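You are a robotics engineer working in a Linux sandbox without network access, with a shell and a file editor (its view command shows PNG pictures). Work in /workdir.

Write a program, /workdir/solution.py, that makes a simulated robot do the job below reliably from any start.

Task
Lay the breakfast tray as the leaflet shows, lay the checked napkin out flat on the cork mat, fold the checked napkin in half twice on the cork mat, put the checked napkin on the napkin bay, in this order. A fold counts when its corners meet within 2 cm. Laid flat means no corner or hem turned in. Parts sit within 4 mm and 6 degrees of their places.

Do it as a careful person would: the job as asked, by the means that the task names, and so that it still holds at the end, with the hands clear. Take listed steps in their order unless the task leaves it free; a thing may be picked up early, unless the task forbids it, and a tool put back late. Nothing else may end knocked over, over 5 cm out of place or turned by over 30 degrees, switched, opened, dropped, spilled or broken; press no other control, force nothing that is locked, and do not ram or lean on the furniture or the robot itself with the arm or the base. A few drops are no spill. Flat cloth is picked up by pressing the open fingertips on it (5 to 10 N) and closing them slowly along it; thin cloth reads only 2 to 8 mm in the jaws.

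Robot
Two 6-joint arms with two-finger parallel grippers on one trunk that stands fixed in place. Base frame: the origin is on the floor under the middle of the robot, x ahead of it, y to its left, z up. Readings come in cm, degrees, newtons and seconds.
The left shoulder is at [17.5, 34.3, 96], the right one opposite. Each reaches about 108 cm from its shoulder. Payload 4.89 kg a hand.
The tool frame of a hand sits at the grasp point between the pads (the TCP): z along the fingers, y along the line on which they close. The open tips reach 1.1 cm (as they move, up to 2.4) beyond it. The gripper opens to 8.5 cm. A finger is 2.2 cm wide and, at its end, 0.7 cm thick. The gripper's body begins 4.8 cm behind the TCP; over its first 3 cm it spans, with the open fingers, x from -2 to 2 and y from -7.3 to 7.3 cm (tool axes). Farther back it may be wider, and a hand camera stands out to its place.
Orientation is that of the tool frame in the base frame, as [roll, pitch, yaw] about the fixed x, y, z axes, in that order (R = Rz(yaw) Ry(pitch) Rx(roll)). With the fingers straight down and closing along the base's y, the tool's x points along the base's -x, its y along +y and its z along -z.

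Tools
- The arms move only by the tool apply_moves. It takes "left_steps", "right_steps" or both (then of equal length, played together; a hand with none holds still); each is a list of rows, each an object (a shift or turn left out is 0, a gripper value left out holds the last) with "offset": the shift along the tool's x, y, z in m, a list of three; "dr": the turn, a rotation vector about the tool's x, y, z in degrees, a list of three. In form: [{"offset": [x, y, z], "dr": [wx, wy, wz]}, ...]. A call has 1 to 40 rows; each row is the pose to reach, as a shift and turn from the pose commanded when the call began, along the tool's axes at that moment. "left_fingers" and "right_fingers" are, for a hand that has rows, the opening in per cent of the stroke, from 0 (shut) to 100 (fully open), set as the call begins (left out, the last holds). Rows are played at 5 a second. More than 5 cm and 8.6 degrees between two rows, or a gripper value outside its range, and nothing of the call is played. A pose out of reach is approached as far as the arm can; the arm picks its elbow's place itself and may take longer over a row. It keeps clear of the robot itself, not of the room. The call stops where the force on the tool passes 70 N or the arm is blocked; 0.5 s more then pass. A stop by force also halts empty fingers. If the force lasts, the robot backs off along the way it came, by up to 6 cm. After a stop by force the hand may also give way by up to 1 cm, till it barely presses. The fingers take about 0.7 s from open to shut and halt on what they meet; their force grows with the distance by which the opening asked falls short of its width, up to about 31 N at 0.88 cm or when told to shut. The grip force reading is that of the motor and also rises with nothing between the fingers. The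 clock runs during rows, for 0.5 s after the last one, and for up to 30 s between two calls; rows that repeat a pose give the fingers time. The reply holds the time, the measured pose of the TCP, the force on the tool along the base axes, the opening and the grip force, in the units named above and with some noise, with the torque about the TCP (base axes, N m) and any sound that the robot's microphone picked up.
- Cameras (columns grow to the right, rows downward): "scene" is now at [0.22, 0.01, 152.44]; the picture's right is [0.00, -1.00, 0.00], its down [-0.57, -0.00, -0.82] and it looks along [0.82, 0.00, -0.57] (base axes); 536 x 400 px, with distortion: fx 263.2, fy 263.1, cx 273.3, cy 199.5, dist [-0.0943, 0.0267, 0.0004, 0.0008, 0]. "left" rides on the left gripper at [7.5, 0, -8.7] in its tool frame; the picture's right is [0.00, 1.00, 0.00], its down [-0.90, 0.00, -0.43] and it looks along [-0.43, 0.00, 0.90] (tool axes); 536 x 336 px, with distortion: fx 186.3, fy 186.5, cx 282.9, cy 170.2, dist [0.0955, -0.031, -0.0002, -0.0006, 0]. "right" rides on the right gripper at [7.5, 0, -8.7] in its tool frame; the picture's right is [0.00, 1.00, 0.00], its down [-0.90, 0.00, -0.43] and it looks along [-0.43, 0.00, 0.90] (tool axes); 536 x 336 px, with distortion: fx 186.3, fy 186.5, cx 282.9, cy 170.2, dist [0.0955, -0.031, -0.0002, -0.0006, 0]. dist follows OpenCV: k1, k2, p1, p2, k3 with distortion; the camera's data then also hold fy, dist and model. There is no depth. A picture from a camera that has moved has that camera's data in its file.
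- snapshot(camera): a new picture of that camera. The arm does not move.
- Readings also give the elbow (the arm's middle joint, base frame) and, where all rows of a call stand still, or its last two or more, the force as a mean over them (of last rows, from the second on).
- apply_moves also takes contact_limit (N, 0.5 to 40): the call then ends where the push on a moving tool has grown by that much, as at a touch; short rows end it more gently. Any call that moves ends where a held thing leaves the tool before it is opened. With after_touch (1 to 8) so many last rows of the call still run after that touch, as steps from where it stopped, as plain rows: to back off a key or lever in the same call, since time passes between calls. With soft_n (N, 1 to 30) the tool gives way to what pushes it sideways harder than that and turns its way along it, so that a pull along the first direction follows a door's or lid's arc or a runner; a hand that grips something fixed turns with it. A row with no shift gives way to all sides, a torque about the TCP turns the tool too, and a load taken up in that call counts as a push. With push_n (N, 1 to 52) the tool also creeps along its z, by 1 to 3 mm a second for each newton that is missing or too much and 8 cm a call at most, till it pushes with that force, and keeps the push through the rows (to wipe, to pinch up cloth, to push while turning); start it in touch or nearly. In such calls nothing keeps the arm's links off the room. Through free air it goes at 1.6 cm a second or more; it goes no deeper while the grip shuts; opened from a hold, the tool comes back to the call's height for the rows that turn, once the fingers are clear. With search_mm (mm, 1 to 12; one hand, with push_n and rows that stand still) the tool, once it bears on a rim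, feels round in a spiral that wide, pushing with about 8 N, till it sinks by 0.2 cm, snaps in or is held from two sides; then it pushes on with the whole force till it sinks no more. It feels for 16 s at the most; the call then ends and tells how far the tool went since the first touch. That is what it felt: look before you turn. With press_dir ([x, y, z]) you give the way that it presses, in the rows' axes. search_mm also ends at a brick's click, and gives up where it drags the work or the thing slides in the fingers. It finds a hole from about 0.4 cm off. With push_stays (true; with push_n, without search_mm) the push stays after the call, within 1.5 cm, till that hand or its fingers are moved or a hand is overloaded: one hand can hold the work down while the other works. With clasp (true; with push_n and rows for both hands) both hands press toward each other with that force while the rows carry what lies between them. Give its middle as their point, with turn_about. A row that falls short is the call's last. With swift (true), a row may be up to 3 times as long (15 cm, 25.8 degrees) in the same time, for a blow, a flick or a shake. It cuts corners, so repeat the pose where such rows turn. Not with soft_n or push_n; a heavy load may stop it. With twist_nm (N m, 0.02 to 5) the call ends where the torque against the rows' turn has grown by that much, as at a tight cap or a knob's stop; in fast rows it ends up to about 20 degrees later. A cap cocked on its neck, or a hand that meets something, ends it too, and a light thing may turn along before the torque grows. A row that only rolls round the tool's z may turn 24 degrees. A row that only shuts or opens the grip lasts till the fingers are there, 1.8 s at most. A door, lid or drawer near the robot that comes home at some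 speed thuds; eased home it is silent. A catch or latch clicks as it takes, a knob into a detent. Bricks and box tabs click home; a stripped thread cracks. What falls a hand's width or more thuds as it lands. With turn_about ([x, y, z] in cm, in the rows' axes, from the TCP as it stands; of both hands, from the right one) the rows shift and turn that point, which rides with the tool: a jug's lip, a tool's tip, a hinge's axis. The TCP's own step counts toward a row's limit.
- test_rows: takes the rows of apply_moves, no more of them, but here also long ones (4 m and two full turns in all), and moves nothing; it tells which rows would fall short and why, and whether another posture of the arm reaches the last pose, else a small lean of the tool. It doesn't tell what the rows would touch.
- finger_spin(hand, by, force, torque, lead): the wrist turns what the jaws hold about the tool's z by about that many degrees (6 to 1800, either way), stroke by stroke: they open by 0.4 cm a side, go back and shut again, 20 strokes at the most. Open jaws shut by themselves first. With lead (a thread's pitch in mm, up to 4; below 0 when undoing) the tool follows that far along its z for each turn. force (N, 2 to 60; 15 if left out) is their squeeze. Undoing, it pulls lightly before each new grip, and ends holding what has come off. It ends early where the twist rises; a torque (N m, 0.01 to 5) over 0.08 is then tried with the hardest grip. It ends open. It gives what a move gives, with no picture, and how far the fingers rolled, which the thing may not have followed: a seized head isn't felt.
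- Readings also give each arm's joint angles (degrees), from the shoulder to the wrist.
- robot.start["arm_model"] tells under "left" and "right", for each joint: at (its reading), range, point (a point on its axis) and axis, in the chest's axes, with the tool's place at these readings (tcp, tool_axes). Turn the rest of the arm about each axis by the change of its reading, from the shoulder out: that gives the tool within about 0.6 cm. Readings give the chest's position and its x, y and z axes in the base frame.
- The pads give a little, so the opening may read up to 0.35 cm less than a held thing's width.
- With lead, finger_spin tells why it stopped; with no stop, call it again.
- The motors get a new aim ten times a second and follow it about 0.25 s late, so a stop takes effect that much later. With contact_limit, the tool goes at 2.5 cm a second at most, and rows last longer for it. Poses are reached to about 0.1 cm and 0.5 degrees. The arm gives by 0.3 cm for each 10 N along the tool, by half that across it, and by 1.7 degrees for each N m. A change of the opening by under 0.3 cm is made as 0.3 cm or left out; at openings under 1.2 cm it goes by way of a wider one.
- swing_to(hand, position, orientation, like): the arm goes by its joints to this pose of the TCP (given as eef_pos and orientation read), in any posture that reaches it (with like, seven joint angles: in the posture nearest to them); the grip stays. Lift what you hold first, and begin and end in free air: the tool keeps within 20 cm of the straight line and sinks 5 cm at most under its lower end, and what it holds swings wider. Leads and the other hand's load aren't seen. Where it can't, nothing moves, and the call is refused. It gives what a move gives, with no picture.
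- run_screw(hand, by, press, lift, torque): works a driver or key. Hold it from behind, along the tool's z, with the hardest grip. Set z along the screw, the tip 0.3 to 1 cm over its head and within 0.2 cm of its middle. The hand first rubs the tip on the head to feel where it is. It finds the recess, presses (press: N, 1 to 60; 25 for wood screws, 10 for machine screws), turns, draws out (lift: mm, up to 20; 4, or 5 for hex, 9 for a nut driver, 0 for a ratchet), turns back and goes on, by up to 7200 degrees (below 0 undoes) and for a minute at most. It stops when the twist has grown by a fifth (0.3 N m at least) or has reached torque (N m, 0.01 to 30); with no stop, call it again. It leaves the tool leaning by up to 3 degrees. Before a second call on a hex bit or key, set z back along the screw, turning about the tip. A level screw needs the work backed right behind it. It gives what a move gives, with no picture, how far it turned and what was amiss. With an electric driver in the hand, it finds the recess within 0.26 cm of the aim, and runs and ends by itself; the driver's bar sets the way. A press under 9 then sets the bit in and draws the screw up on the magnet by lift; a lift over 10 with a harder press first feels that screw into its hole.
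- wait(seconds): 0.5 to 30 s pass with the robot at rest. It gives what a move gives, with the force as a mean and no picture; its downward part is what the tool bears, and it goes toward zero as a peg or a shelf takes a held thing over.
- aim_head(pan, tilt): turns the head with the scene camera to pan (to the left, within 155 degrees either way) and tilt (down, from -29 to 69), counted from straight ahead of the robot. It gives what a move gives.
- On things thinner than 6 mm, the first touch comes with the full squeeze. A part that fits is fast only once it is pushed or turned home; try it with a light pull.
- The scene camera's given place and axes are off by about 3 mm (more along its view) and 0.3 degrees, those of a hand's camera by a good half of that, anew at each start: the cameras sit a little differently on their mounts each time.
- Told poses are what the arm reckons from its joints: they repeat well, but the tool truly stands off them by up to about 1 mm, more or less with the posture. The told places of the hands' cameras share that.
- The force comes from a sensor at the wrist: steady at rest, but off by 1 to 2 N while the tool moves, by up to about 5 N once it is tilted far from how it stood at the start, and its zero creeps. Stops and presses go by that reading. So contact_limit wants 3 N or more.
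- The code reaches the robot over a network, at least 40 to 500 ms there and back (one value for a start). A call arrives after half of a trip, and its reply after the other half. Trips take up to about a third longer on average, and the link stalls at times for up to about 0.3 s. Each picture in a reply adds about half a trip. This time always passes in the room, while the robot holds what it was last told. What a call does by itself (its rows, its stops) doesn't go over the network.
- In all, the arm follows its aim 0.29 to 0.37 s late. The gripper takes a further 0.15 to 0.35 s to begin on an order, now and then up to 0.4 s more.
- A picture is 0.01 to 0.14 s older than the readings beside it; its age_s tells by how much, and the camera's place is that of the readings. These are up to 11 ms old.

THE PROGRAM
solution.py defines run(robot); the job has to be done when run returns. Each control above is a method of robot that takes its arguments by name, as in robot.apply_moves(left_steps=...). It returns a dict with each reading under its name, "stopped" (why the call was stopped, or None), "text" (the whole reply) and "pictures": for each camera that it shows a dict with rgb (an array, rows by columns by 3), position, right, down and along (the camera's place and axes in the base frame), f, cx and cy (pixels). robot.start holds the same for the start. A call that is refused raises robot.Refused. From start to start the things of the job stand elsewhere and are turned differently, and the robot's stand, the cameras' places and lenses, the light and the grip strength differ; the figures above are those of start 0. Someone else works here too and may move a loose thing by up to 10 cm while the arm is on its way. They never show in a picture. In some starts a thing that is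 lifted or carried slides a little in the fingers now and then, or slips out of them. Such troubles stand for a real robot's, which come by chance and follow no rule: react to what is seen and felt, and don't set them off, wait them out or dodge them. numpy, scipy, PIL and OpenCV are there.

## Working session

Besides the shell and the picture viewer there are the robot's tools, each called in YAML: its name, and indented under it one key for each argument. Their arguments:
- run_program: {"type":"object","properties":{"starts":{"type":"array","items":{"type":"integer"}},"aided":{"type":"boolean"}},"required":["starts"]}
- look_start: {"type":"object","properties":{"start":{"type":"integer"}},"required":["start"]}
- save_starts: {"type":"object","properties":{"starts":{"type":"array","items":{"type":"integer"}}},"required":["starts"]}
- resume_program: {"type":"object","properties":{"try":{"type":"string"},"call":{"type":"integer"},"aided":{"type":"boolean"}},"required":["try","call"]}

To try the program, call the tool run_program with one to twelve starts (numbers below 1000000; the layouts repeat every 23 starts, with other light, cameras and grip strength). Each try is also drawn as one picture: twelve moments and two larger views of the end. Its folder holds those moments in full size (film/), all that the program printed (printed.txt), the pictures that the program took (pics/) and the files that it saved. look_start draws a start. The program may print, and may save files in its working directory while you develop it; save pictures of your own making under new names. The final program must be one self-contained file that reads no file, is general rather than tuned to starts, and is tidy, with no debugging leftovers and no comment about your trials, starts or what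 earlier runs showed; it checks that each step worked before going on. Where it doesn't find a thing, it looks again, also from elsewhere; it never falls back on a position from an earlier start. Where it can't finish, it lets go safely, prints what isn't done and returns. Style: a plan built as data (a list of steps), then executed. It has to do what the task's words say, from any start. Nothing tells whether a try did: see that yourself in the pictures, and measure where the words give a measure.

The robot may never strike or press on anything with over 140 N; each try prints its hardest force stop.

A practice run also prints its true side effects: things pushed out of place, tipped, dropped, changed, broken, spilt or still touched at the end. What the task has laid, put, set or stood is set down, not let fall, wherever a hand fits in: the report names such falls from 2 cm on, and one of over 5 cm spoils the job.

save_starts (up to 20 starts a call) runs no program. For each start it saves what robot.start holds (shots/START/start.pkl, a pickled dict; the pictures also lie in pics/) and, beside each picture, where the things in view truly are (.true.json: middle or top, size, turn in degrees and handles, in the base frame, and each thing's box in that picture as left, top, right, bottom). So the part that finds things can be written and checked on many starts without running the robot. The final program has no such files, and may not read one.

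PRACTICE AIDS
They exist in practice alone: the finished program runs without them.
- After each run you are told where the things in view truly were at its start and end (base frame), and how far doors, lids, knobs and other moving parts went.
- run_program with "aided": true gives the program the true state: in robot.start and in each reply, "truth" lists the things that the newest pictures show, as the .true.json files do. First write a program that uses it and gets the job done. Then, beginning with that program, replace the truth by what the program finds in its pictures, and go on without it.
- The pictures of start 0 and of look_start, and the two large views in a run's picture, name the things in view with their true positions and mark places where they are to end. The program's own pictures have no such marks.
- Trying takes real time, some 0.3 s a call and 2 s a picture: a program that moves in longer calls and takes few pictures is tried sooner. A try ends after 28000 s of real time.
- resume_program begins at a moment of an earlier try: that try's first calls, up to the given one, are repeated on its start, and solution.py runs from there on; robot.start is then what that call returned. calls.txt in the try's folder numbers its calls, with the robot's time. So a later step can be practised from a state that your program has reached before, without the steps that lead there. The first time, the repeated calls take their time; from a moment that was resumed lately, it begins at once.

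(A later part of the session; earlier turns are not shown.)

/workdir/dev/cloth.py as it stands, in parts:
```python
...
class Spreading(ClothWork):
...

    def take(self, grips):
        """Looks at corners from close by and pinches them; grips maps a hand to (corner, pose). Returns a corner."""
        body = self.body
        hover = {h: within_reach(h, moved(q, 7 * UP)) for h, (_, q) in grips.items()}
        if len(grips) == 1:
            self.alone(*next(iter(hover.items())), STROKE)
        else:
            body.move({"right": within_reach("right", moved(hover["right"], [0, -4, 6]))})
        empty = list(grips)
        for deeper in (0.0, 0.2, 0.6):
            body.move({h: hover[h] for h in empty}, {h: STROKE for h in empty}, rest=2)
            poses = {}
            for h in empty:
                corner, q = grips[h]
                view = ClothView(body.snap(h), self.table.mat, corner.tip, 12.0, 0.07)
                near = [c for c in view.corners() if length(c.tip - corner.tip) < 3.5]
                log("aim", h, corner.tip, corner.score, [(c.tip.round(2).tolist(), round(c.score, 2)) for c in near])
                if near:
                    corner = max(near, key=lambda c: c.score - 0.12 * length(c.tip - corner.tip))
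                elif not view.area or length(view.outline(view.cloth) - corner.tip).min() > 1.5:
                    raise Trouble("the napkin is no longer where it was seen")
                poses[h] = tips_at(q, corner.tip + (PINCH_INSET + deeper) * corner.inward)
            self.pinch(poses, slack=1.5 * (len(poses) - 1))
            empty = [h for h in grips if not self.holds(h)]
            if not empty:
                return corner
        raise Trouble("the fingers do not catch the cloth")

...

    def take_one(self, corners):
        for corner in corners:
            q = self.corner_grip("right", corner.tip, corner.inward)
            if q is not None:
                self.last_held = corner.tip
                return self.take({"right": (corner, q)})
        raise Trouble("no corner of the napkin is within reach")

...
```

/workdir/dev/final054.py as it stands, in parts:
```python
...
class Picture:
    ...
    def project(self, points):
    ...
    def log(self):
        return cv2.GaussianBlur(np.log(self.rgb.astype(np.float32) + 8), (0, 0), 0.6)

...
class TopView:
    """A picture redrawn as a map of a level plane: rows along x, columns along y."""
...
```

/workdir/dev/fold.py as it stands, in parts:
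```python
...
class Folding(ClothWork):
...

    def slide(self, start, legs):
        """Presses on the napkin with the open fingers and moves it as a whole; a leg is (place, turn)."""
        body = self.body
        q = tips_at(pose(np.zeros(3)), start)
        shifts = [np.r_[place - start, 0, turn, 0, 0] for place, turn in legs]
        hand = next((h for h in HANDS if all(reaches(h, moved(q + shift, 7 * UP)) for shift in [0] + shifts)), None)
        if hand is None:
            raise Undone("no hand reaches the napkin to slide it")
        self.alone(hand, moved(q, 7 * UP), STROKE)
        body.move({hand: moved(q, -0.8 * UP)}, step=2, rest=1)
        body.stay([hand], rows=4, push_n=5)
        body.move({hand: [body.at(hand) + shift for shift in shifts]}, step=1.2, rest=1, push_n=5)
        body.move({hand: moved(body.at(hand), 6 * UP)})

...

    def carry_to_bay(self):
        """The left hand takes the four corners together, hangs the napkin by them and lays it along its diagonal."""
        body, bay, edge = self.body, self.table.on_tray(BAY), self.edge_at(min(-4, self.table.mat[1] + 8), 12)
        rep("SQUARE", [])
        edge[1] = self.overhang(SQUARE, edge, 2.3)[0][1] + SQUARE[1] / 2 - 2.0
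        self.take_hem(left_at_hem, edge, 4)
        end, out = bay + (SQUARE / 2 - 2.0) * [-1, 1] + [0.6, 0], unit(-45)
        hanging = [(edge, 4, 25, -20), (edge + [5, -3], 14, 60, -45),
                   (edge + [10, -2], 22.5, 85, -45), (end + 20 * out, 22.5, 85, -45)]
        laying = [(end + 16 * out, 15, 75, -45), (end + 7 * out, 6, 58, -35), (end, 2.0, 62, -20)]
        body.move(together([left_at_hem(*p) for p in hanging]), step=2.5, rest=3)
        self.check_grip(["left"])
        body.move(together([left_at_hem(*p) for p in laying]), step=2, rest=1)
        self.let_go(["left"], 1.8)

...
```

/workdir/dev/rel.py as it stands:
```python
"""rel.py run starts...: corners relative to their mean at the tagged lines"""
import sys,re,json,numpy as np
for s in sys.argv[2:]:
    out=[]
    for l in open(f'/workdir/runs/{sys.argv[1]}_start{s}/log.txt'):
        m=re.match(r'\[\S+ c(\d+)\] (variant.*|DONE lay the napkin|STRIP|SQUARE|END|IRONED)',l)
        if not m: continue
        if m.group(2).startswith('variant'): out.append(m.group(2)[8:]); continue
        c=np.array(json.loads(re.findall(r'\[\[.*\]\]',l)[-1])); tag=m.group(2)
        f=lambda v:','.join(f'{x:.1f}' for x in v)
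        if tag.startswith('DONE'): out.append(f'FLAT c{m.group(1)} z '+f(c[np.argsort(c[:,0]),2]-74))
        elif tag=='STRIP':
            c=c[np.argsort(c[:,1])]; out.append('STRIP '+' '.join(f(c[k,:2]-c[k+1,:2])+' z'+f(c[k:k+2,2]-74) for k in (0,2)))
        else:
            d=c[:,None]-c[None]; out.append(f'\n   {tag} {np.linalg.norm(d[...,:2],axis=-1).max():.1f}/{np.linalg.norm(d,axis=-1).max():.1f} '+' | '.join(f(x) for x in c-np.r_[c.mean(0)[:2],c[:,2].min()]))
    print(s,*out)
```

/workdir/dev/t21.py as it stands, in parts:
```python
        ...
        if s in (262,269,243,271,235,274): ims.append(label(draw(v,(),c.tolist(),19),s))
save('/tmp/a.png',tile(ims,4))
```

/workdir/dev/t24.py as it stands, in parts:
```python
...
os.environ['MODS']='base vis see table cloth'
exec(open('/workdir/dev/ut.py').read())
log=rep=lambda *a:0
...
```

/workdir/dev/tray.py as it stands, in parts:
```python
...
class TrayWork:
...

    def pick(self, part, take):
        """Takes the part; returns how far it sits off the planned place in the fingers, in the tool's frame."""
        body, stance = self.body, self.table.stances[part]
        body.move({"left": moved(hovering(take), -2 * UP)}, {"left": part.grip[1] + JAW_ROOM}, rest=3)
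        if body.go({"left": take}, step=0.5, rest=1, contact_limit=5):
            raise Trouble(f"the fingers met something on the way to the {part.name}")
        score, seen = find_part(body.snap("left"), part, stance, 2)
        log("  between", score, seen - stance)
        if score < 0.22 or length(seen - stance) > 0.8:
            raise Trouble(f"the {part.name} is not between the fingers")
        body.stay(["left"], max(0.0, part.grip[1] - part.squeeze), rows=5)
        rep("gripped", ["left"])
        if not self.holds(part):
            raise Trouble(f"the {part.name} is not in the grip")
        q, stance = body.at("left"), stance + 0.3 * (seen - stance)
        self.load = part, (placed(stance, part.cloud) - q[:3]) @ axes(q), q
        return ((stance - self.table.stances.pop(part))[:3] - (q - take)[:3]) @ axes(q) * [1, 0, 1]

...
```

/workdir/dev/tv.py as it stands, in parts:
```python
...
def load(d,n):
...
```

```bash
cd /workdir/dev; cat > /tmp/z.py <<'E'
import sys; sys.path.insert(0,'/workdir/dev')
from tv import *
ims=[]
for s,n,c,z in [(1000,'251',(68,-15),74.3),(1000,'260',(66,0),74.3),(1000,'268',(66,0),74.3),(1000,'277',(66,0),74.3),(1000,'285',(66,0),74.3),(1000,'298',(66,0),74.3),(1000,'342',(66,0),74.3),(1000,'554',(66,0),74.3)]:
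    pic,_=load(f'054_start{s}',n)
    v=S.TopView(pic,np.array(c),10,z,20/380); px=pic.project(np.dstack([v.xy,np.full(v.xy.shape[:2],z)])).astype(np.float32)
    rgb=cv2.remap(pic.rgb,px[...,0],px[...,1],cv2.INTER_CUBIC)
    im=np.ascontiguousarray(rgb[:380,:380][::-1,::-1,::-1]); cv2.putText(im,f'{s} {n}',(3,13),0,0.5,(0,255,255),1); ims.append(im)
cv2.imwrite('/tmp/a.png',np.vstack([np.hstack(ims[:4]),np.hstack(ims[4:])]))
E
python3 /tmp/z.py; for r in 049 050 052; do for d in ../runs/${r}_start*; do echo -n "${d: -3}: "; grep "taken" $d/log.txt | grep -o " g[0-9.]*/[0-9.]*" | tr -d '\n'; echo; done; done; python3 rel.py 052 288 289 290 292 293 294 295 296 297 298 299 | cut -c1-150; cat x2.py
```

```text
230:  g0.24/23.1 g0.17/22.3 g0.31/22.7
231:  g0.19/38.1 g0.19/37.9 g0.15/38.0
232:  g0.2/24.5 g0.2/24.9 g0.33/24.8
233:  g0.88/27.7 g0.2/27.8 g0.31/27.9
234:  g0.18/42.3 g0.18/42.1 g0.3/42.1
235:  g0.2/44.3 g0.2/44.2 g0.2/44.1 g0.17/44.4 g0.27/43.9
236: 
237:  g0.2/29.7 g0.2/29.5 g0.28/29.7
243:  g0.2/25.9 g0.2/26.2 g0.28/25.5
245: 
248:  g0.0/17.6 g0.0/19.0 g0.0/19.2 g0.0/19.0 g0.0/19.7 g0.0/19.4 g0.21/23.7 g0.21/23.6 g0.27/23.6
249:  g0.2/33.7 g0.2/33.1 g0.28/33.5
259:  g0.21/28.3 g0.21/28.1 g0.33/27.6
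261:  g0.2/31.8 g0.2/31.7 g0.33/32.2
262:  g0.19/36.6 g0.19/36.7 g0.29/37.5
263:  g0.21/45.1 g0.21/44.4 g0.27/44.6
264:  g0.2/33.0 g0.2/33.1 g0.29/33.1
265:  g0.2/20.8 g0.2/20.8 g0.32/20.4
267: 
268:  g0.21/27.4 g0.21/26.9 g0.32/27.2
269:  g0.2/36.5 g0.2/36.8 g0.28/36.8
271:  g0.19/43.1 g0.19/42.5 g0.27/42.5
274:  g0.21/37.9 g0.21/37.8 g0.29/37.3
275:  g0.2/40.6 g0.2/40.9 g0.28/41.3
288:  g0.2/37.1 g0.2/36.7 g0.31/36.8
289:  g0.2/42.2 g0.2/41.6 g0.28/41.7
290:  g0.2/42.7 g0.2/42.8 g0.27/42.5
291: 
292:  g0.2/22.7 g0.2/22.7 g0.33/22.7
293:  g0.21/44.2 g0.21/43.7 g0.29/43.8
294:  g0.21/37.9 g0.21/38.0 g0.27/38.0
295:  g0.2/31.5 g0.2/31.9 g0.32/31.6
296:  g0.19/37.6 g0.19/37.7 g0.29/38.0
297:  g0.19/36.9 g0.19/36.2 g0.28/37.2
298:  g0.2/39.7 g0.2/40.3 g0.26/39.8
299:  g0.2/19.7 g0.2/19.7 g0.33/19.8
288 FLAT c246 z 0.3,1.2,1.0,0.1 STRIP -0.1,0.0 z0.1,0.8 0.6,-0.9 z1.4,0.3 
   SQUARE 0.8/1.3 -0.2,0.4,0.0 | -0.1,0.0,0.0 | 0.3,-0.2,1.0 | 0.1,-0.3,0.3 
   END 1.3/1.5 -0.4,0.4,0.1 | -0.3,0.2,0.0 | 0.6,-0.5,0.7 | 0.1,-0.2,0.3
289 FLAT c205 z 0.1,0.1,0.4,1.5 STRIP 0.2,0.0 z0.1,0.1 0.0,-0.2 z0.7,0.1 
   SQUARE 0.6/0.7 0.1,-0.1,0.0 | -0.2,-0.1,0.6 | -0.2,-0.0,0.5 | 0.2,0.3,0.3 
   END 0.7/0.8 -0.1,0.1,0.0 | 0.0,-0.4,0.5 | 0.0,-0.1,0.4 | 0.1,0.3,0.2
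290 FLAT c293 z 0.1,1.0,0.1,0.9 STRIP -0.3,-0.9 z0.3,1.1 -0.4,-0.1 z0.1,0.3 
   SQUARE 1.2/1.2 0.1,0.2,0.0 | -0.0,-0.6,0.8 | -0.4,-0.2,0.6 | 0.4,0.5,0.7
292 FLAT c181 z 0.1,1.1,1.2,1.3 STRIP -0.6,-0.5 z0.1,1.2 0.2,-0.3 z0.5,0.1 
   SQUARE 1.0/1.3 -0.6,0.2,0.5 | 0.4,0.3,0.5 | 0.2,-0.3,0.0 | -0.1,-0.1,1.2 
   END 1.0/1.4 -0.4,0.1,0.5 | 0.1,0.4,0.6 | -0.2,-0.0,0.0 | 0.5,-0.3,1.2
293 FLAT c236 z 0.8,0.1,1.0,1.6 STRIP -0.6,-0.8 z0.1,1.1 0.4,-0.1 z0.5,0.1 
   SQUARE 0.9/0.9 -0.5,0.0,0.2 | 0.1,-0.3,0.8 | 0.2,-0.1,0.0 | 0.3,0.3,0.5 
   END 1.3/1.4 -0.4,-0.1,0.5 | 0.7,-0.6,0.9 | -0.1,0.2,0.0 | -0.1,0.4,0.6
294 FLAT c165 z 0.1,0.1,1.2,0.3 STRIP -0.2,-0.3 z0.1,0.2 -0.1,0.0 z0.1,0.8 
   SQUARE 0.5/0.6 -0.1,-0.2,0.5 | 0.2,0.2,0.6 | 0.0,0.1,0.0 | -0.1,-0.1,0.6 
   END 0.8/0.9 -0.0,-0.3,0.4 | -0.0,0.1,0.4 | -0.1,0.4,0.0 | 0.2,-0.3,0.5
295 FLAT c279 z 0.2,0.3,0.9,1.1 STRIP 0.0,-0.3 z0.7,0.1 0.3,-0.2 z0.5,0.1 
   SQUARE 0.3/1.1 -0.2,0.0,0.4 | -0.1,-0.1,1.1 | 0.1,-0.1,0.0 | 0.1,0.1,0.5 
   END 0.6/1.2 -0.3,-0.1,0.5 | 0.3,-0.3,1.0 | -0.1,0.2,0.0 | -0.1,0.1,0.5
296 FLAT c156 z 0.1,0.1,1.4,1.1 STRIP 0.0,-0.1 z0.5,0.1 0.0,-0.3 z0.1,0.2 
   SQUARE 0.9/1.0 -0.2,-0.0,0.6 | -0.1,-0.1,0.0 | 0.6,0.2,0.1 | -0.3,-0.0,0.0 
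   END 0.6/0.8 0.0,-0.2,0.6 | -0.2,0.2,0.0 | 0.3,0.2,0.1 | -0.2,-0.2,0.1
297 FLAT c288 z 0.1,1.0,1.0,0.9 STRIP -0.3,-0.7 z0.1,1.3 0.1,-0.2 z0.1,0.1 
   SQUARE 1.2/1.5 -0.1,0.5,0.0 | 0.2,-0.5,0.9 | -0.6,-0.3,0.0 | 0.4,0.4,0.8 
   END 1.7/1.9 -0.2,0.7,0.0 | 0.7,-0.7,0.9 | -0.5,-0.4,0.1 | 0.2,0.5,0.8
298 FLAT c223 z 0.1,0.1,1.2,0.8 STRIP 0.6,-0.2 z0.2,0.1 0.0,-0.2 z0.6,0.1 
   SQUARE 0.6/0.6 -0.0,0.0,0.4 | 0.1,0.2,0.4 | 0.2,0.0,0.0 | -0.2,-0.3,0.4 
   END 0.9/0.9 -0.0,-0.0,0.4 | -0.0,0.4,0.4 | 0.0,0.2,0.0 | 0.0,-0.5,0.4
299 FLAT c164 z 0.1,0.1,0.9,1.5 STRIP -0.1,-0.2 z0.1,0.2 0.2,-0.1 z0.4,0.1 
   SQUARE 1.1/1.1 -0.5,-0.1,0.4 | 0.5,0.4,0.5 | 0.2,-0.1,0.0 | -0.3,-0.1,0.5 
   END 0.9/0.9 -0.3,-0.2,0.3 | 0.1,0.5,0.5 | -0.1,0.1,0.0 | 0.3,-0.4,0.4

# experiment: spread several times
def run(robot):
    body, table = Body(robot), Table()
    w = {kind: kind(body, table) for kind in (TrayWork, Spreading, Folding)}
    dev_setup(body, table, w)
    global CAP, COMB_HEIGHT; CAP=480; COMB_HEIGHT=(0.1,-0.1)[START_NO%2]
    try:
        w[TrayWork].find_boards()
        M=table.mat
        for part,off,z in ((GLASS,(14.25,39.3),74.6),(SALT,(14.6,29.25),74.6),(CUP,(5.65,39.5),74.6),(POT,(6.05,29.5),74.6),(LID,(6.05,29.5),78.4),(EGG,(5.65,39.5),77.1)):
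            table.stances[part]=standing(M+off,z)
        S=w[Spreading]
        for k in range(5):
            if attempt("spread", S.spread): break
            rep("DONE lay the napkin out flat", [])
            q=S.survey().quad(); g=S.hem_grips(q.corner(1),q.corner(2))
            if g is None or attempt("relay", S.lay_by_hem, g): S.set_free()
    except Cut: print('cut')
```

View /tmp/a.png

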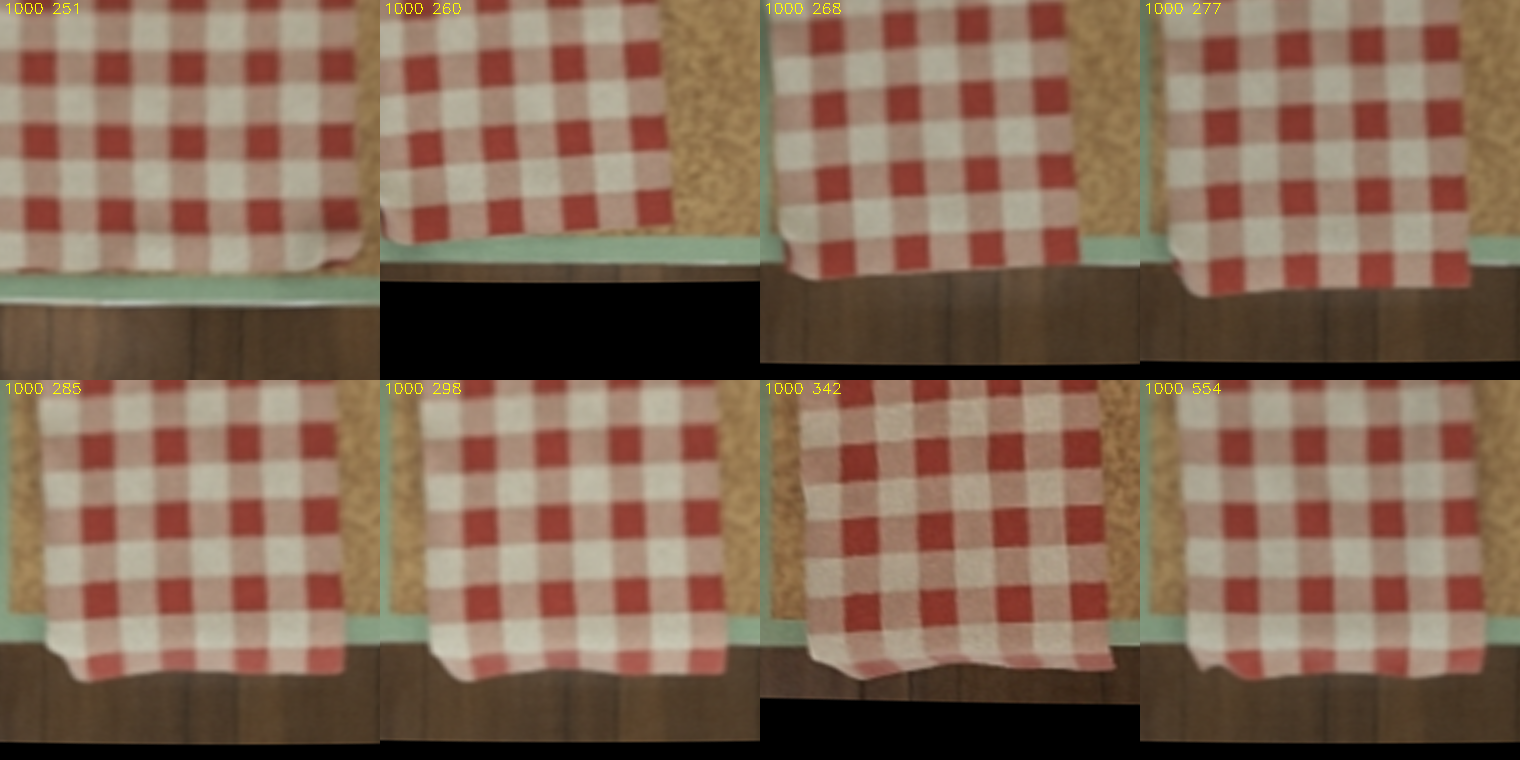

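```bash
cd /workdir/dev; grep -ln -i "iron" *.py; grep -n -i -B2 -A12 "def iron" *.py | head -70; grep -l IRONED ../runs/*/log.txt | head; for f in $(grep -l IRONED ../runs/*/log.txt | head -6); do grep -h "END\|IRONED" $f | cut -c1-200; done; sed -n 280,392p cloth.py
```

```text
fold_old4.py
fold_old6.py
fold_old7.py
rel.py
t16.py
t17.py
t18.py
t19.py
t24.py
t8.py
t9.py
ut.py
../runs/041_start1/log.txt
../runs/041_start13/log.txt
../runs/041_start4/log.txt
../runs/041_start7/log.txt
../runs/049_start230/log.txt
../runs/049_start231/log.txt
../runs/049_start232/log.txt
../runs/049_start233/log.txt
../runs/049_start234/log.txt
../runs/049_start235/log.txt
[272.0 c140] END planar 2.2 3d 2.3 [-7.5 -7.8]:  [[68.8,14.4,75.1],[69.1,13.7,75.4],[68.6,14.8,74.7],[70.0,15.7,76.2]] 0.26
[283.4 c148] IRONED planar 1.6 3d 2.1:  [[69.4,13.0,75.1],[69.6,12.7,75.2],[69.1,13.6,74.7],[70.4,14.1,76.3]] 0.26
[417.5 c190] END planar 2.9 3d 2.9 [-7.1 -7.2]:  [[70.4,24.1,75.3],[68.9,25.6,74.7],[68.8,26.5,75.2],[69.7,25.1,75.0]] 0.25
[430.4 c198] IRONED planar 3.1 3d 3.1:  [[70.5,23.9,75.3],[69.0,25.4,74.7],[68.8,26.5,75.2],[69.8,24.9,75.0]] 0.25
[256.1 c130] END planar 3.7 3d 3.7 [-7.2 -7.8]:  [[70.1,13.4,75.2],[69.5,14.4,74.8],[68.5,16.7,75.9],[69.5,14.3,74.6]] 0.27
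[267.4 c138] IRONED planar 2.8 3d 3.0:  [[69.7,13.9,75.0],[69.2,14.9,74.7],[68.6,16.5,75.9],[69.1,15.0,74.7]] 0.27
[255.7 c126] END planar 2.1 3d 2.2 [-8.2 -6.7]:  [[68.0,11.4,74.7],[69.0,9.9,75.7],[68.2,9.9,74.7],[68.6,12.0,75.0]] 0.26
[266.8 c134] IRONED planar 1.8 3d 2.1:  [[67.7,12.2,74.7],[68.7,10.7,75.7],[67.8,10.8,74.7],[68.3,12.5,74.9]] 0.26
[488.4 c233] END planar 2.8 3d 2.8 [-7.6  8.1]:  [[70.8,35.3,74.9],[68.4,35.7,75.6],[68.2,36.2,74.7],[68.5,35.1,74.9]] 0.26
[499.9 c239] IRONED planar 2.1 3d 2.1:  [[69.6,37.3,74.9],[67.9,36.3,74.9],[68.1,36.5,74.7],[68.0,35.9,75.0]] 0.26
[534.5 c271] END planar 19.4 3d 19.4 [-5.8 -7.2]:  [[71.3,10.4,75.6],[70.9,10.0,75.9],[70.7,10.8,75.4],[70.0,29.4,74.9]] 0.27
[545.4 c277] IRONED planar 21.4 3d 21.4:  [[71.2,10.3,75.7],[70.9,9.9,76.1],[70.6,10.6,75.4],[71.1,31.3,74.7]] 0.27
                    options.append((a.score + b.score + 0.2 * ((a.kind + b.kind) % 2), self.hem_grips(a, b)))
        return max((o for o in options if o[1]), key=lambda o: o[0], default=(0, None))[1]

    def comb(self, depth, place, inward):
        """Strokes outward just over the cloth with the shut fingertips, to turn a flap back; False if out of reach."""
        stroke = [(2 * depth + 2.2, 7), (2 * depth + 2.2, 0.1), (0.3, 0.1), (0.3, 5)]
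        options = []
        for hand, roll, turn in product(HANDS, (0, 90, 180, 270), (-30, 0, 30)):
            way = radial(hand, place)
            yaw = wrap(heading(inward) + 90 + roll, way)
            for tilt in range(0, 61, 4):
                poses = [tips_at(pose(np.zeros(3), yaw, tilt * unit(way + turn)), place + s * inward, z)
                         for s, z in stroke]
                if all(reaches(hand, q) for q in poses[::-1]):
                    if min(self.table.room(q) for q in poses) > 0.9:
                        cost = (tilt + roll % 180 / 4 + abs(yaw - way) / 15
                                + 0.1 * length(self.body.at(hand)[:2] - place))
                        options.append((cost, hand, poses))
                    break
        if not options:
            return False
        _, hand, poses = min(options, key=lambda o: o[0])
        self.alone(hand, within_reach(hand, moved(poses[0], 3 * UP)), 0)
        self.body.move({hand: [poses[0], moved(poses[1], 1.5 * UP)]}, step=3)
        self.body.move({hand: poses[1:3]}, step=0.7, rest=1)
        rep(f"combed {depth:.1f}", [hand])
        self.body.move({hand: [moved(poses[2], 1.0 * UP), poses[3]]}, {hand: 2.0}, step=0.7)
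        return True

    def smooth(self, quad, leeway):
        """Looks at each corner from close by and turns back what is turned in; tells whether all is flat.

        From above a tip that is turned in looks like one that only stands up, so one that the fingers have bent is
        combed once to be sure. A standing tip springs back; leeway is how much more of that will do."""
        drift = np.zeros(2)
        for k, hand, bent in ((0, "left", True), (1, "left", False), (3, "right", True), (2, "right", False)):
            inward, before, first = quad.inward[k], np.inf, None
            for combed in range(5):
                tip = quad.tips[k] + drift
                yaw = wrap(heading(inward) + 90, radial(hand, tip), 180)
                self.alone(hand, view_pose(hand, np.r_[tip + 2 * inward, TABLE_Z], 24, yaw), STROKE)
                view = ClothView(self.body.snap(hand), self.table.mat, tip + 5 * inward, 14.0, 0.08)
                flaws = view.flaws(tip, inward) if view.area > 60 else None
                rep(f"corner {k} {flaws and [round(float(f[0]), 2) for f in flaws]} {flaws and flaws[0][1].round(1)}", [])
                if flaws is None:
                    return False
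                first = flaws[0][1] - drift if first is None else first
                drift = flaws[0][1] - first
                limits = (DOUBTFUL_TIP if bent and not combed else TIP_FLAW, HEM_FLAW, HEM_FLAW)
                excess = [flaw[0] - most for flaw, most in zip(flaws, limits)]
                worst = max(flaw[0] - most for flaw, most in zip(flaws, (TIP_FLAW, HEM_FLAW, HEM_FLAW)))
                stuck, before = combed == 4 or worst > before - 0.1, worst
                if max(excess) < leeway * stuck:
                    break
                if (stuck and combed > 1) or not self.comb(*flaws[np.argmax(excess)]):
                    return False
        return self.is_on_mat(quad.tips + drift)

    def is_on_mat(self, points):
        return np.abs(points - self.table.mat).max() < MAT_HALF

    def clear_bay(self):
        """Takes a napkin that has come unfolded in the bay back to the mat."""
        view = self.look_in_bay()
        if view.area > 80:
            q = tips_at(pose(np.zeros(3)), view.middle, 1.5)
            self.body.move({"left": moved(q, 8 * UP)})
            self.pinch({"left": q})
            self.body.move({"left": moved(q, [-6, 0, 28])})
            self.set_free()

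    def lay_by_hem(self, grips):
        self.take(grips)
        if not self.lay_down():
            raise Trouble("the hands did not hold one hem")

    def spread(self):
        """Lays the napkin down again and again till it is flat; a way that has just failed is not repeated."""
        if self.table.napkin is not None:
            self.clear_bay()
        tried_hem, failed, leeway = False, False, 0.1
        while self.body.has_time():
            view = self.survey()
            quad = view.quad() if view.area > 0.87 * NAPKIN ** 2 else None
            log("quad", *((quad.tips, quad.sides, quad.short) if quad else ()))
            whole = quad and quad.sides.min() > NAPKIN - 1.6 and self.is_on_mat(quad.tips)
            try:
                if whole and not failed:
                    tried_hem = False
                    if self.smooth(quad, leeway):
                        return
                    view, leeway = self.survey(), min(0.5, leeway + 0.15)
                    quad = view.quad()
                if quad and not (tried_hem and failed):
                    grips = self.hem_grips(quad.corner(1), quad.corner(2))
                else:
                    grips = None if tried_hem else self.free_hem(view)
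                tried_hem, failed = bool(grips), False
                if grips:
                    self.lay_by_hem(grips)
                else:
                    self.open_heap(view)
            except Trouble as trouble:
                print(f"laying the napkin out anew: {trouble}")
                log("TROUBLE", str(trouble))
                failed = True
                self.set_free()
        raise Trouble("the napkin does not come to lie flat")
```

```bash
cd /workdir/dev; for r in 050 051 052 053; do for d in ../runs/${r}_start*; do echo -n "${d: -3}: "; grep -E "survey [0-9]|\] laid [0-9]|drawn out|DONE lay the napkin|TROUBLE|combed" $d/log.txt | sed -E 's/.*survey ([0-9]+).*/\1/; s/.*\] laid.*/L/; s/.*drawn out.*/d/; s/.*DONE.*/OK|/; s/.*TROUBLE.*/T/; s/.*combed.*/c/' | tr '\n' ' ' | cut -c1-150; echo; done; done | grep -v '^$'
```

```text
259: T 194 d d L 742 L 951 OK| 
261: 249 d d d L 413 d L 837 L 955 c OK| 
262: T T T T T T 178 d L 782 L 966 c OK| 
263: 173 d d L 587 d d d L 823 L 948 c c OK| 
264: 174 d d L 773 L 967 c OK| 
265: 176 d d L 934 c c c c 942 L 957 c OK| 
267: 254 d L 329 d L 334 d L 329 d L 826 d d L 582 d d L 939 L 987 c c 978 L 977 c c 957 L 978 c c 978 L T 976 c 
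268: 192 d L 785 L 954 c c OK| 
269: 192 d L 750 L 968 c c c OK| 
271: T T 186 d L 773 L 960 OK| 
274: 169 d d L 957 c c c c OK| 
275: 179 d L 778 L 970 c OK| 
276: 187 d L 743 L 960 c c OK| 488 L 480 d d d L 469 L 494 d 
277: 165 d L 778 L 959 c c OK| 479 L 561 d d d L 381 d d 
278: 198 d d L 441 d L 956 c c OK| 473 L 476 d T 330 d d L 298 d d L 
279: 190 d d L 765 L 948 c c OK| 470 L 479 d d L 491 d L 484 d T 
280: 251 d L 796 L 968 c OK| 486 L 500 d d d d L 645 
281: 203 d d L 623 d d L 819 L 925 L 959 c c c 968 L 946 c c c 969 L 959 
282: 199 d d L 971 c c OK| 486 L 486 d d L 563 L 967 c c c c 800 L 
283: 185 d L 790 L 985 c c OK| 489 L 572 d L 700 d L 645 d d 
284: 251 d L 719 L 962 c c OK| 483 L 497 d d L 698 d L 977 c c OK| 
285: 178 d L 952 c c c OK| 485 L 500 d L 415 d d d L 879 L 967 c 
286: 174 d d d L 728 T 335 d d L 683 L 973 c OK| 480 L 483 d d L 633 
287: 177 d d L 749 L 979 c OK| 488 L 499 d d L 977 c OK| 492 L 497 d 
288: T 179 d d d L 947 L 970 c c c c c OK| 
289: T 163 d d L 760 L 959 c c OK| 
290: 246 d L 732 d d L 827 L 963 c c c c 956 L 960 c c 946 L 964 c c OK| 
291: 195 d L 778 T 372 d d L 423 d L 920 L 951 c c c 905 L 957 957 L 942 c c c c 920 T 922 T 918 T 914 T 921 T 922 T 917 
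292: 188 d L 751 L 970 c c OK| 
293: 167 d d d L 459 L 972 c c c 976 L 972 c c OK| 
294: 185 d L 824 L 958 c c OK| 
295: T T 160 d d T 449 d d L 765 L 955 c c OK| 
296: 196 d L 941 c c c OK| 
297: 172 d d L 595 d L 860 L 923 L 972 c c c 980 L 958 c c c OK| 
298: T 182 d L 735 L 978 c c OK| 
299: 188 d L 769 L 988 c OK| 
300: 166 d L 795 L 969 c c c OK| 973 T 204 d L 739 d d d L 728 d L 725 L 
301: 203 d L 790 L 986 c c OK| 930 L 966 c c c OK| 892 L 979 c c OK| 916 L 963 c 
302: 191 d d L 804 L 954 c c c OK| 955 L 961 c c OK| 960 L 962 c c c OK| 964 
303: 253 d L 824 L 957 c c OK| 984 L 983 c c OK| 959 L 982 c OK| 946 L 977 c 
304: 204 d d L 758 L 949 c c c c OK| 952 L 966 c c OK| 934 L 937 c 
305: 201 d d d L 725 L 975 c OK| 924 L 967 c c c OK| 953 L 976 c 925 
306: 182 d L 809 L 945 c c OK| 948 L 942 c c OK| 947 L 955 c c 965 L 951 c c OK| 952 
307: 246 T 327 d L 819 L 959 c c OK| 958 L 948 c c OK| 968 L 968 c c OK| 964 
308: 180 d L 971 c c c OK| 972 L 966 c c OK| 969 L 972 c OK| 976 L 972 c c OK| 975 L 967 
309: 171 d L 736 d L 907 L 956 c c c OK| 953 L 964 c OK| 963 L 960 c c c 920 L 963 
314: 193 d L 757 T 298 d d L 914 L 958 c c OK| 962 L 969 c c OK| 975 L 961 c 
317: 191 d L 979 c c OK| 959 L 968 c c OK| 985 L 975 c c OK| 924 L 970 c c OK| 980 L 979 
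```

```bash
cd /workdir/dev; for f in base vis see table tray cloth fold plan; do cp $f.py bk054_$f.py; done; python3 - <<'E'
import re
def sub(f,a,b,n=1):
    s=open(f).read(); assert s.count(a)==n,(f,a,s.count(a)); open(f,'w').write(s.replace(a,b))
s=open('tray.py').read(); i=s.index('    def pick('); print(s[i:i+1500])
s=open('cloth.py').read(); i=s.index('    def take(self'); print(s[i:i+1700]); i=s.index('    def take_one'); print(s[i:i+3600])
s=open('fold.py').read(); i=s.index('    def slide'); print(s[i:i+1000]); i=s.index('    def carry_to_bay'); print(s[i:i+1300])
E
cat dw.py mk.sh; sed -n 30,70p plan.py
```

```text
    def pick(self, part, take):
        """Takes the part; returns how far it sits off the planned place in the fingers, in the tool's frame."""
        body, stance = self.body, self.table.stances[part]
        body.move({"left": moved(hovering(take), -2 * UP)}, {"left": part.grip[1] + JAW_ROOM}, rest=3)
        if body.go({"left": take}, step=0.5, rest=1, contact_limit=5):
            raise Trouble(f"the fingers met something on the way to the {part.name}")
        score, seen = find_part(body.snap("left"), part, stance, 2)
        log("  between", score, seen - stance)
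        if score < 0.22 or length(seen - stance) > 0.8:
            raise Trouble(f"the {part.name} is not between the fingers")
        body.stay(["left"], max(0.0, part.grip[1] - part.squeeze), rows=5)
        rep("gripped", ["left"])
        if not self.holds(part):
            raise Trouble(f"the {part.name} is not in the grip")
        q, stance = body.at("left"), stance + 0.3 * (seen - stance)
        self.load = part, (placed(stance, part.cloud) - q[:3]) @ axes(q), q
        return ((stance - self.table.stances.pop(part))[:3] - (q - take)[:3]) @ axes(q) * [1, 0, 1]

    def carry(self, put):
        """Brings the load over a pose; it goes round the other parts, and no higher than it takes to clear the rims."""
        body, table = self.body, self.table
        (part, cloud, _), share = self.load, np.linspace(0, 1, 21)[:, None]
        straight = body.at("left") + share * (put - body.at("left"))
     
    def take(self, grips):
        """Looks at corners from close by and pinches them; grips maps a hand to (corner, pose). Returns a corner."""
        body = self.body
        hover = {h: within_reach(h, moved(q, 7 * UP)) for h, (_, q) in grips.items()}
        if len(grips) == 1:
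            self.alone(*next(iter(hover.items())), STROKE)
        else:
            body.move({"right": within_reach("right", moved(hover["right"], [0, -4, 6]))})
        empty = list(grips)
        for deeper in (0.0, 0.2, 0.6):
            body.move({h: hover[h] for h in empty}, {h: STROKE for h in empty}, rest=2)
            poses = {}
            for h in empty:
                corner, q = grips[h]
                view = ClothView(body.snap(h), self.table.mat, corner.tip, 12.0, 0.07)
                near = [c for c in view.corners() if length(c.tip - corner.tip) < 3.5]
                log("aim", h, corner.tip, corner.score, [(c.tip.round(2).tolist(), round(c.score, 2)) for c in near])
                if near:
                    corner = max(near, key=lambda c: c.score - 0.12 * length(c.tip - corner.tip))
                elif not view.area or length(view.outline(view.cloth) - corner.tip).min() > 1.5:
                    raise Trouble("the napkin is no longer where it was seen")
                poses[h] = tips_at(q, corner.tip + (PINCH_INSET + deeper) * corner.inward)
            self.pinch(poses, slack=1.5 * (len(poses) - 1))
            empty = [h for h in grips if not self.holds(h)]
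            if not empty:
                return corner
        raise Trouble("the fingers do not catch the cloth")

    def lay_down(self, turn=0):
        """Both hands hang the napkin out at the table's e
    def take_one(self, corners):
        for corner in corners:
            q = self.corner_grip("right", corner.tip, corner.inward)
            if q is not None:
                self.last_held = corner.tip
                return self.take({"right": (corner, q)})
        raise Trouble("no corner of the napkin is within reach")

    def take_second(self, view, tip):
        inward = unit(heading(view.xy[view.cloth & (length(view.xy - tip) < 4)].mean(0) - tip))
        log("shoulder", tip, inward)
        for deeper in (0.0, 0.5, 1.0):
            q = self.corner_grip("left", tip + deeper * inward, inward)
            if q is None:
                raise Trouble("the left hand does not reach the napkin")
            self.body.move({"left": within_reach("left", moved(q, 8 * UP))}, {"left": STROKE})
            self.pinch({"left": q})
            if self.holds("left"):
                break
        self.check_grip()

    def open_heap(self, view):
        """Draws the napkin out by a corner, then lays it down by that corner and the next, or its widest point."""
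        corners = (view if view.area > 300 else self.look("right", view.middle, 25)).corners()
        first = self.take_one(sorted(corners, key=lambda c: 0.3 * (length(c.tip - self.last_held) < 6) - c.score))
        turn, changed_corner, turned_over = 0, False, False
        for _ in range(4):
            view, held = self.draw_out(turn), self.tips("right")
            line, corners = view.outline(view.cloth), view.corners()
            reach, leftward = length(line - held), unit(heading(view.middle - held) - 90)
            neighbours = [c.tip for c in corners if c.score > 0.8 and 22 < length(c.tip - held) < NAPKIN
                          and (first.score < 0.8 or (c.kind + first.kind) % 2)]
            free = [tip for tip in neighbours if (tip - held) @ leftward > 2]
            unfit = (reach < min(26, reach.max() - 6)) | (line[:, 0] < self.table.mat[0] - 20)
            aside = (line - held) @ leftward - 10 * unfit
            tip = free[0] if free else line[np.argmax(aside)]
            log("drawn", view.area, reach.max(), "WPR"[first.kind], first.score, len(free), len(neighbours), length(tip - held), [("WPR"[c.kind], c.tip.round(1).tolist(), round(c.score, 2), round(length(c.tip - held))) for c in corners[:4]])
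            if not neighbours and reach.max() < 33 and not changed_corner:
                self.body.move({"right": self.reaching("right", held, 0.8, 45 + turn)})
                self.let_go(["right"])
                first = self.take_one([c for c in corners if length(c.tip - held) > reach.max() - 4])
                turn, changed_corner = 0, True
                continue
            if free or turned_over or (length(tip - held) < 33 and not neighbours):
                self.take_second(view, tip)
                if self.lay_down(turn):
                    return
            turn, turned_over = -180 - turn, True
        raise Trouble("two neighbouring corners of the napkin are not to be had")

    def hem_grips(self, left, right):
        grips = {"left": (left, self.corner_grip("left", left.tip, left.inward, right.tip)),
                 "right": (right, self.corner_grip("right", right.tip, right.inward, left.tip))}
        return grips if all(q is not None for _, q in grips.values()) else None

    def free_hem(self, view):
        """Grips at the two ends of a whole hem that lies open, or None."""
        corners, options = [c for c in view.corners() if c.score > 0.62], []
        for a in corners:
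            for b in corners:
                hem = a.tip - b.ti
    def slide(self, start, legs):
        """Presses on the napkin with the open fingers and moves it as a whole; a leg is (place, turn)."""
        body = self.body
        q = tips_at(pose(np.zeros(3)), start)
        shifts = [np.r_[place - start, 0, turn, 0, 0] for place, turn in legs]
        hand = next((h for h in HANDS if all(reaches(h, moved(q + shift, 7 * UP)) for shift in [0] + shifts)), None)
        if hand is None:
            raise Undone("no hand reaches the napkin to slide it")
        self.alone(hand, moved(q, 7 * UP), STROKE)
        body.move({hand: moved(q, -0.8 * UP)}, step=2, rest=1)
        body.stay([hand], rows=4, push_n=5)
        body.move({hand: [body.at(hand) + shift for shift in shifts]}, step=1.2, rest=1, push_n=5)
        body.move({hand: moved(body.at(hand), 6 * UP)})

    def turn_strip(self):
        """Slides the strip round, so that one of its ends points to the table's edge."""
        view = self.see_as(STRIP, self.table.napkin)
        rep("STRI
    def carry_to_bay(self):
        """The left hand takes the four corners together, hangs the napkin by them and lays it along its diagonal."""
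        body, bay, edge = self.body, self.table.on_tray(BAY), self.edge_at(min(-4, self.table.mat[1] + 8), 12)
        rep("SQUARE", [])
        edge[1] = self.overhang(SQUARE, edge, 2.3)[0][1] + SQUARE[1] / 2 - 2.0
        self.take_hem(left_at_hem, edge, 4)
        end, out = bay + (SQUARE / 2 - 2.0) * [-1, 1] + [0.6, 0], unit(-45)
        hanging = [(edge, 4, 25, -20), (edge + [5, -3], 14, 60, -45),
                   (edge + [10, -2], 22.5, 85, -45), (end + 20 * out, 22.5, 85, -45)]
        laying = [(end + 16 * out, 15, 75, -45), (end + 7 * out, 6, 58, -35), (end, 2.0, 62, -20)]
        body.move(together([left_at_hem(*p) for p in hanging]), step=2.5, rest=3)
        self.check_grip(["left"])
        body.move(together([left_at_hem(*p) for p in laying]), step=2, rest=1)
        self.let_go(["left"], 1.8)

    def check_bay(self):
        view = self.look_in_bay()
        quad = view.quad() if view.area > 0.8 * SQUARE.prod() else None
        rep(f"END {misfit(self.body)} {view.area:.0f} {quad and quad.sides.round(1)} {quad and (quad.middle - self.table.on_tray(BAY)).round(1)}", [])
        if (quad is None or abs(np.median(quad.sid

_run=run
def run(robot):
    try: _run(robot)
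    except Cut: print('cut')
#!/bin/bash
cd /workdir/dev
cat "$@" > /workdir/solution.py
python3 -m py_compile /workdir/solution.py
FRESH_STARTS = 3


def attempt(what, action, *args):
    """Runs an action; returns what went wrong, or None."""
    try:
        action(*args)
    except Exception as mishap:
        print(f"{what}: {mishap}")
        log("TROUBLE", what, str(mishap) if isinstance(mishap, Trouble) else traceback.format_exc())
        return mishap


def run(robot):
    body, table = Body(robot), Table()
    workers = {kind: kind(body, table) for kind in (TrayWork, Spreading, Folding)}
    dev_setup(body, table, workers)
    index = failures = restarts = 0
    index = dev_first(index)
    while index < len(PLAN):
        step = PLAN[index]
        mishap = attempt(step.what, step.action, workers[step.worker], *step.args)
        if mishap is None:
            rep(f"DONE {step.what}", [])
            index, failures = index + 1, 0
            continue
        attempt("let go", workers[step.worker].set_free)
        failures += 1
        if isinstance(mishap, Undone) or failures == step.tries:
            if step.back_to is None or restarts == FRESH_STARTS:
                break
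            index, failures, restarts = PLAN.index(step.back_to), 0, restarts + 1
    attempt("clear the hands", body.park)
    print("Not done: " + "; ".join(step.what for step in PLAN[index:]) if index < len(PLAN) else "The job is done.")
```

```bash
cd /workdir/dev; python3 - <<'E'
import glob,re,json
for d in sorted(sum([glob.glob(f'/workdir/runs/{r}_start*') for r in ('050','051','052','053')],[])):
    Q=[]
    for l in open(d+'/log.txt'):
        m=re.search(r'\] quad ?(.*)',l)
        if m:
            g=re.findall(r'\]\] (\[[^\]]*\]) (\[[^\]]*\])',m.group(1)); Q.append(g[0] if g else None)
    for a,b in zip(Q,Q[1:]+['end']):
        if a and min(json.loads(a[0]))<29.6: print(d[-12:],a,'->',b)
E
```

```text
050_start267 ('[29.05, 31.09, 31.82, 30.44]', '[0.16, 0.61, 0.51, -0.57]') -> ('[31.09, 31.02, 31.71, 31.65]', '[0.19, 0.35, 0.37, 1.68]')
051_start281 ('[29.76, 29.47, 31.02, 31.31]', '[-0.0, 0.28, 0.52, 1.27]') -> ('[30.42, 31.17, 31.35, 30.85]', '[0.3, 0.65, 1.23, 0.2]')
051_start285 ('[30.73, 26.89, 31.09, 29.63]', '[0.9, 0.52, 0.52, -0.63]') -> ('[30.69, 31.07, 31.31, 31.07]', '[0.49, 0.84, 0.37, 0.49]')
052_start288 ('[30.56, 32.11, 31.4, 29.04]', '[1.64, 0.5, 0.25, 0.07]') -> ('[31.23, 30.89, 31.23, 31.21]', '[0.48, 1.72, 0.43, 1.1]')
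052_start291 ('[28.92, 31.13, 31.7, 30.14]', '[1.22, 0.61, 0.81, 0.07]') -> ('[30.38, 30.91, 31.31, 30.92]', '[0.43, 1.6, 0.93, 1.17]')
052_start297 ('[25.64, 31.67, 29.1, 31.26]', '[0.49, 0.27, 0.24, 0.91]') -> ('[28.82, 31.05, 31.91, 30.86]', '[0.46, 1.02, 1.4, 0.88]')
052_start297 ('[28.82, 31.05, 31.91, 30.86]', '[0.46, 1.02, 1.4, 0.88]') -> ('[30.75, 31.26, 31.69, 30.93]', '[-0.66, 0.45, 0.54, 1.45]')
053_start309 ('[27.88, 31.1, 31.84, 30.28]', '[0.53, 0.38, 0.95, -0.14]') -> ('[30.63, 30.89, 31.24, 30.9]', '[0.7, 1.01, 0.62, 1.29]')
053_start314 ('[30.78, 28.45, 31.48, 31.18]', '[2.32, 0.56, 0.15, 0.87]') -> ('[30.54, 30.83, 31.16, 31.15]', '[1.1, 0.29, 0.88, 0.19]')
```

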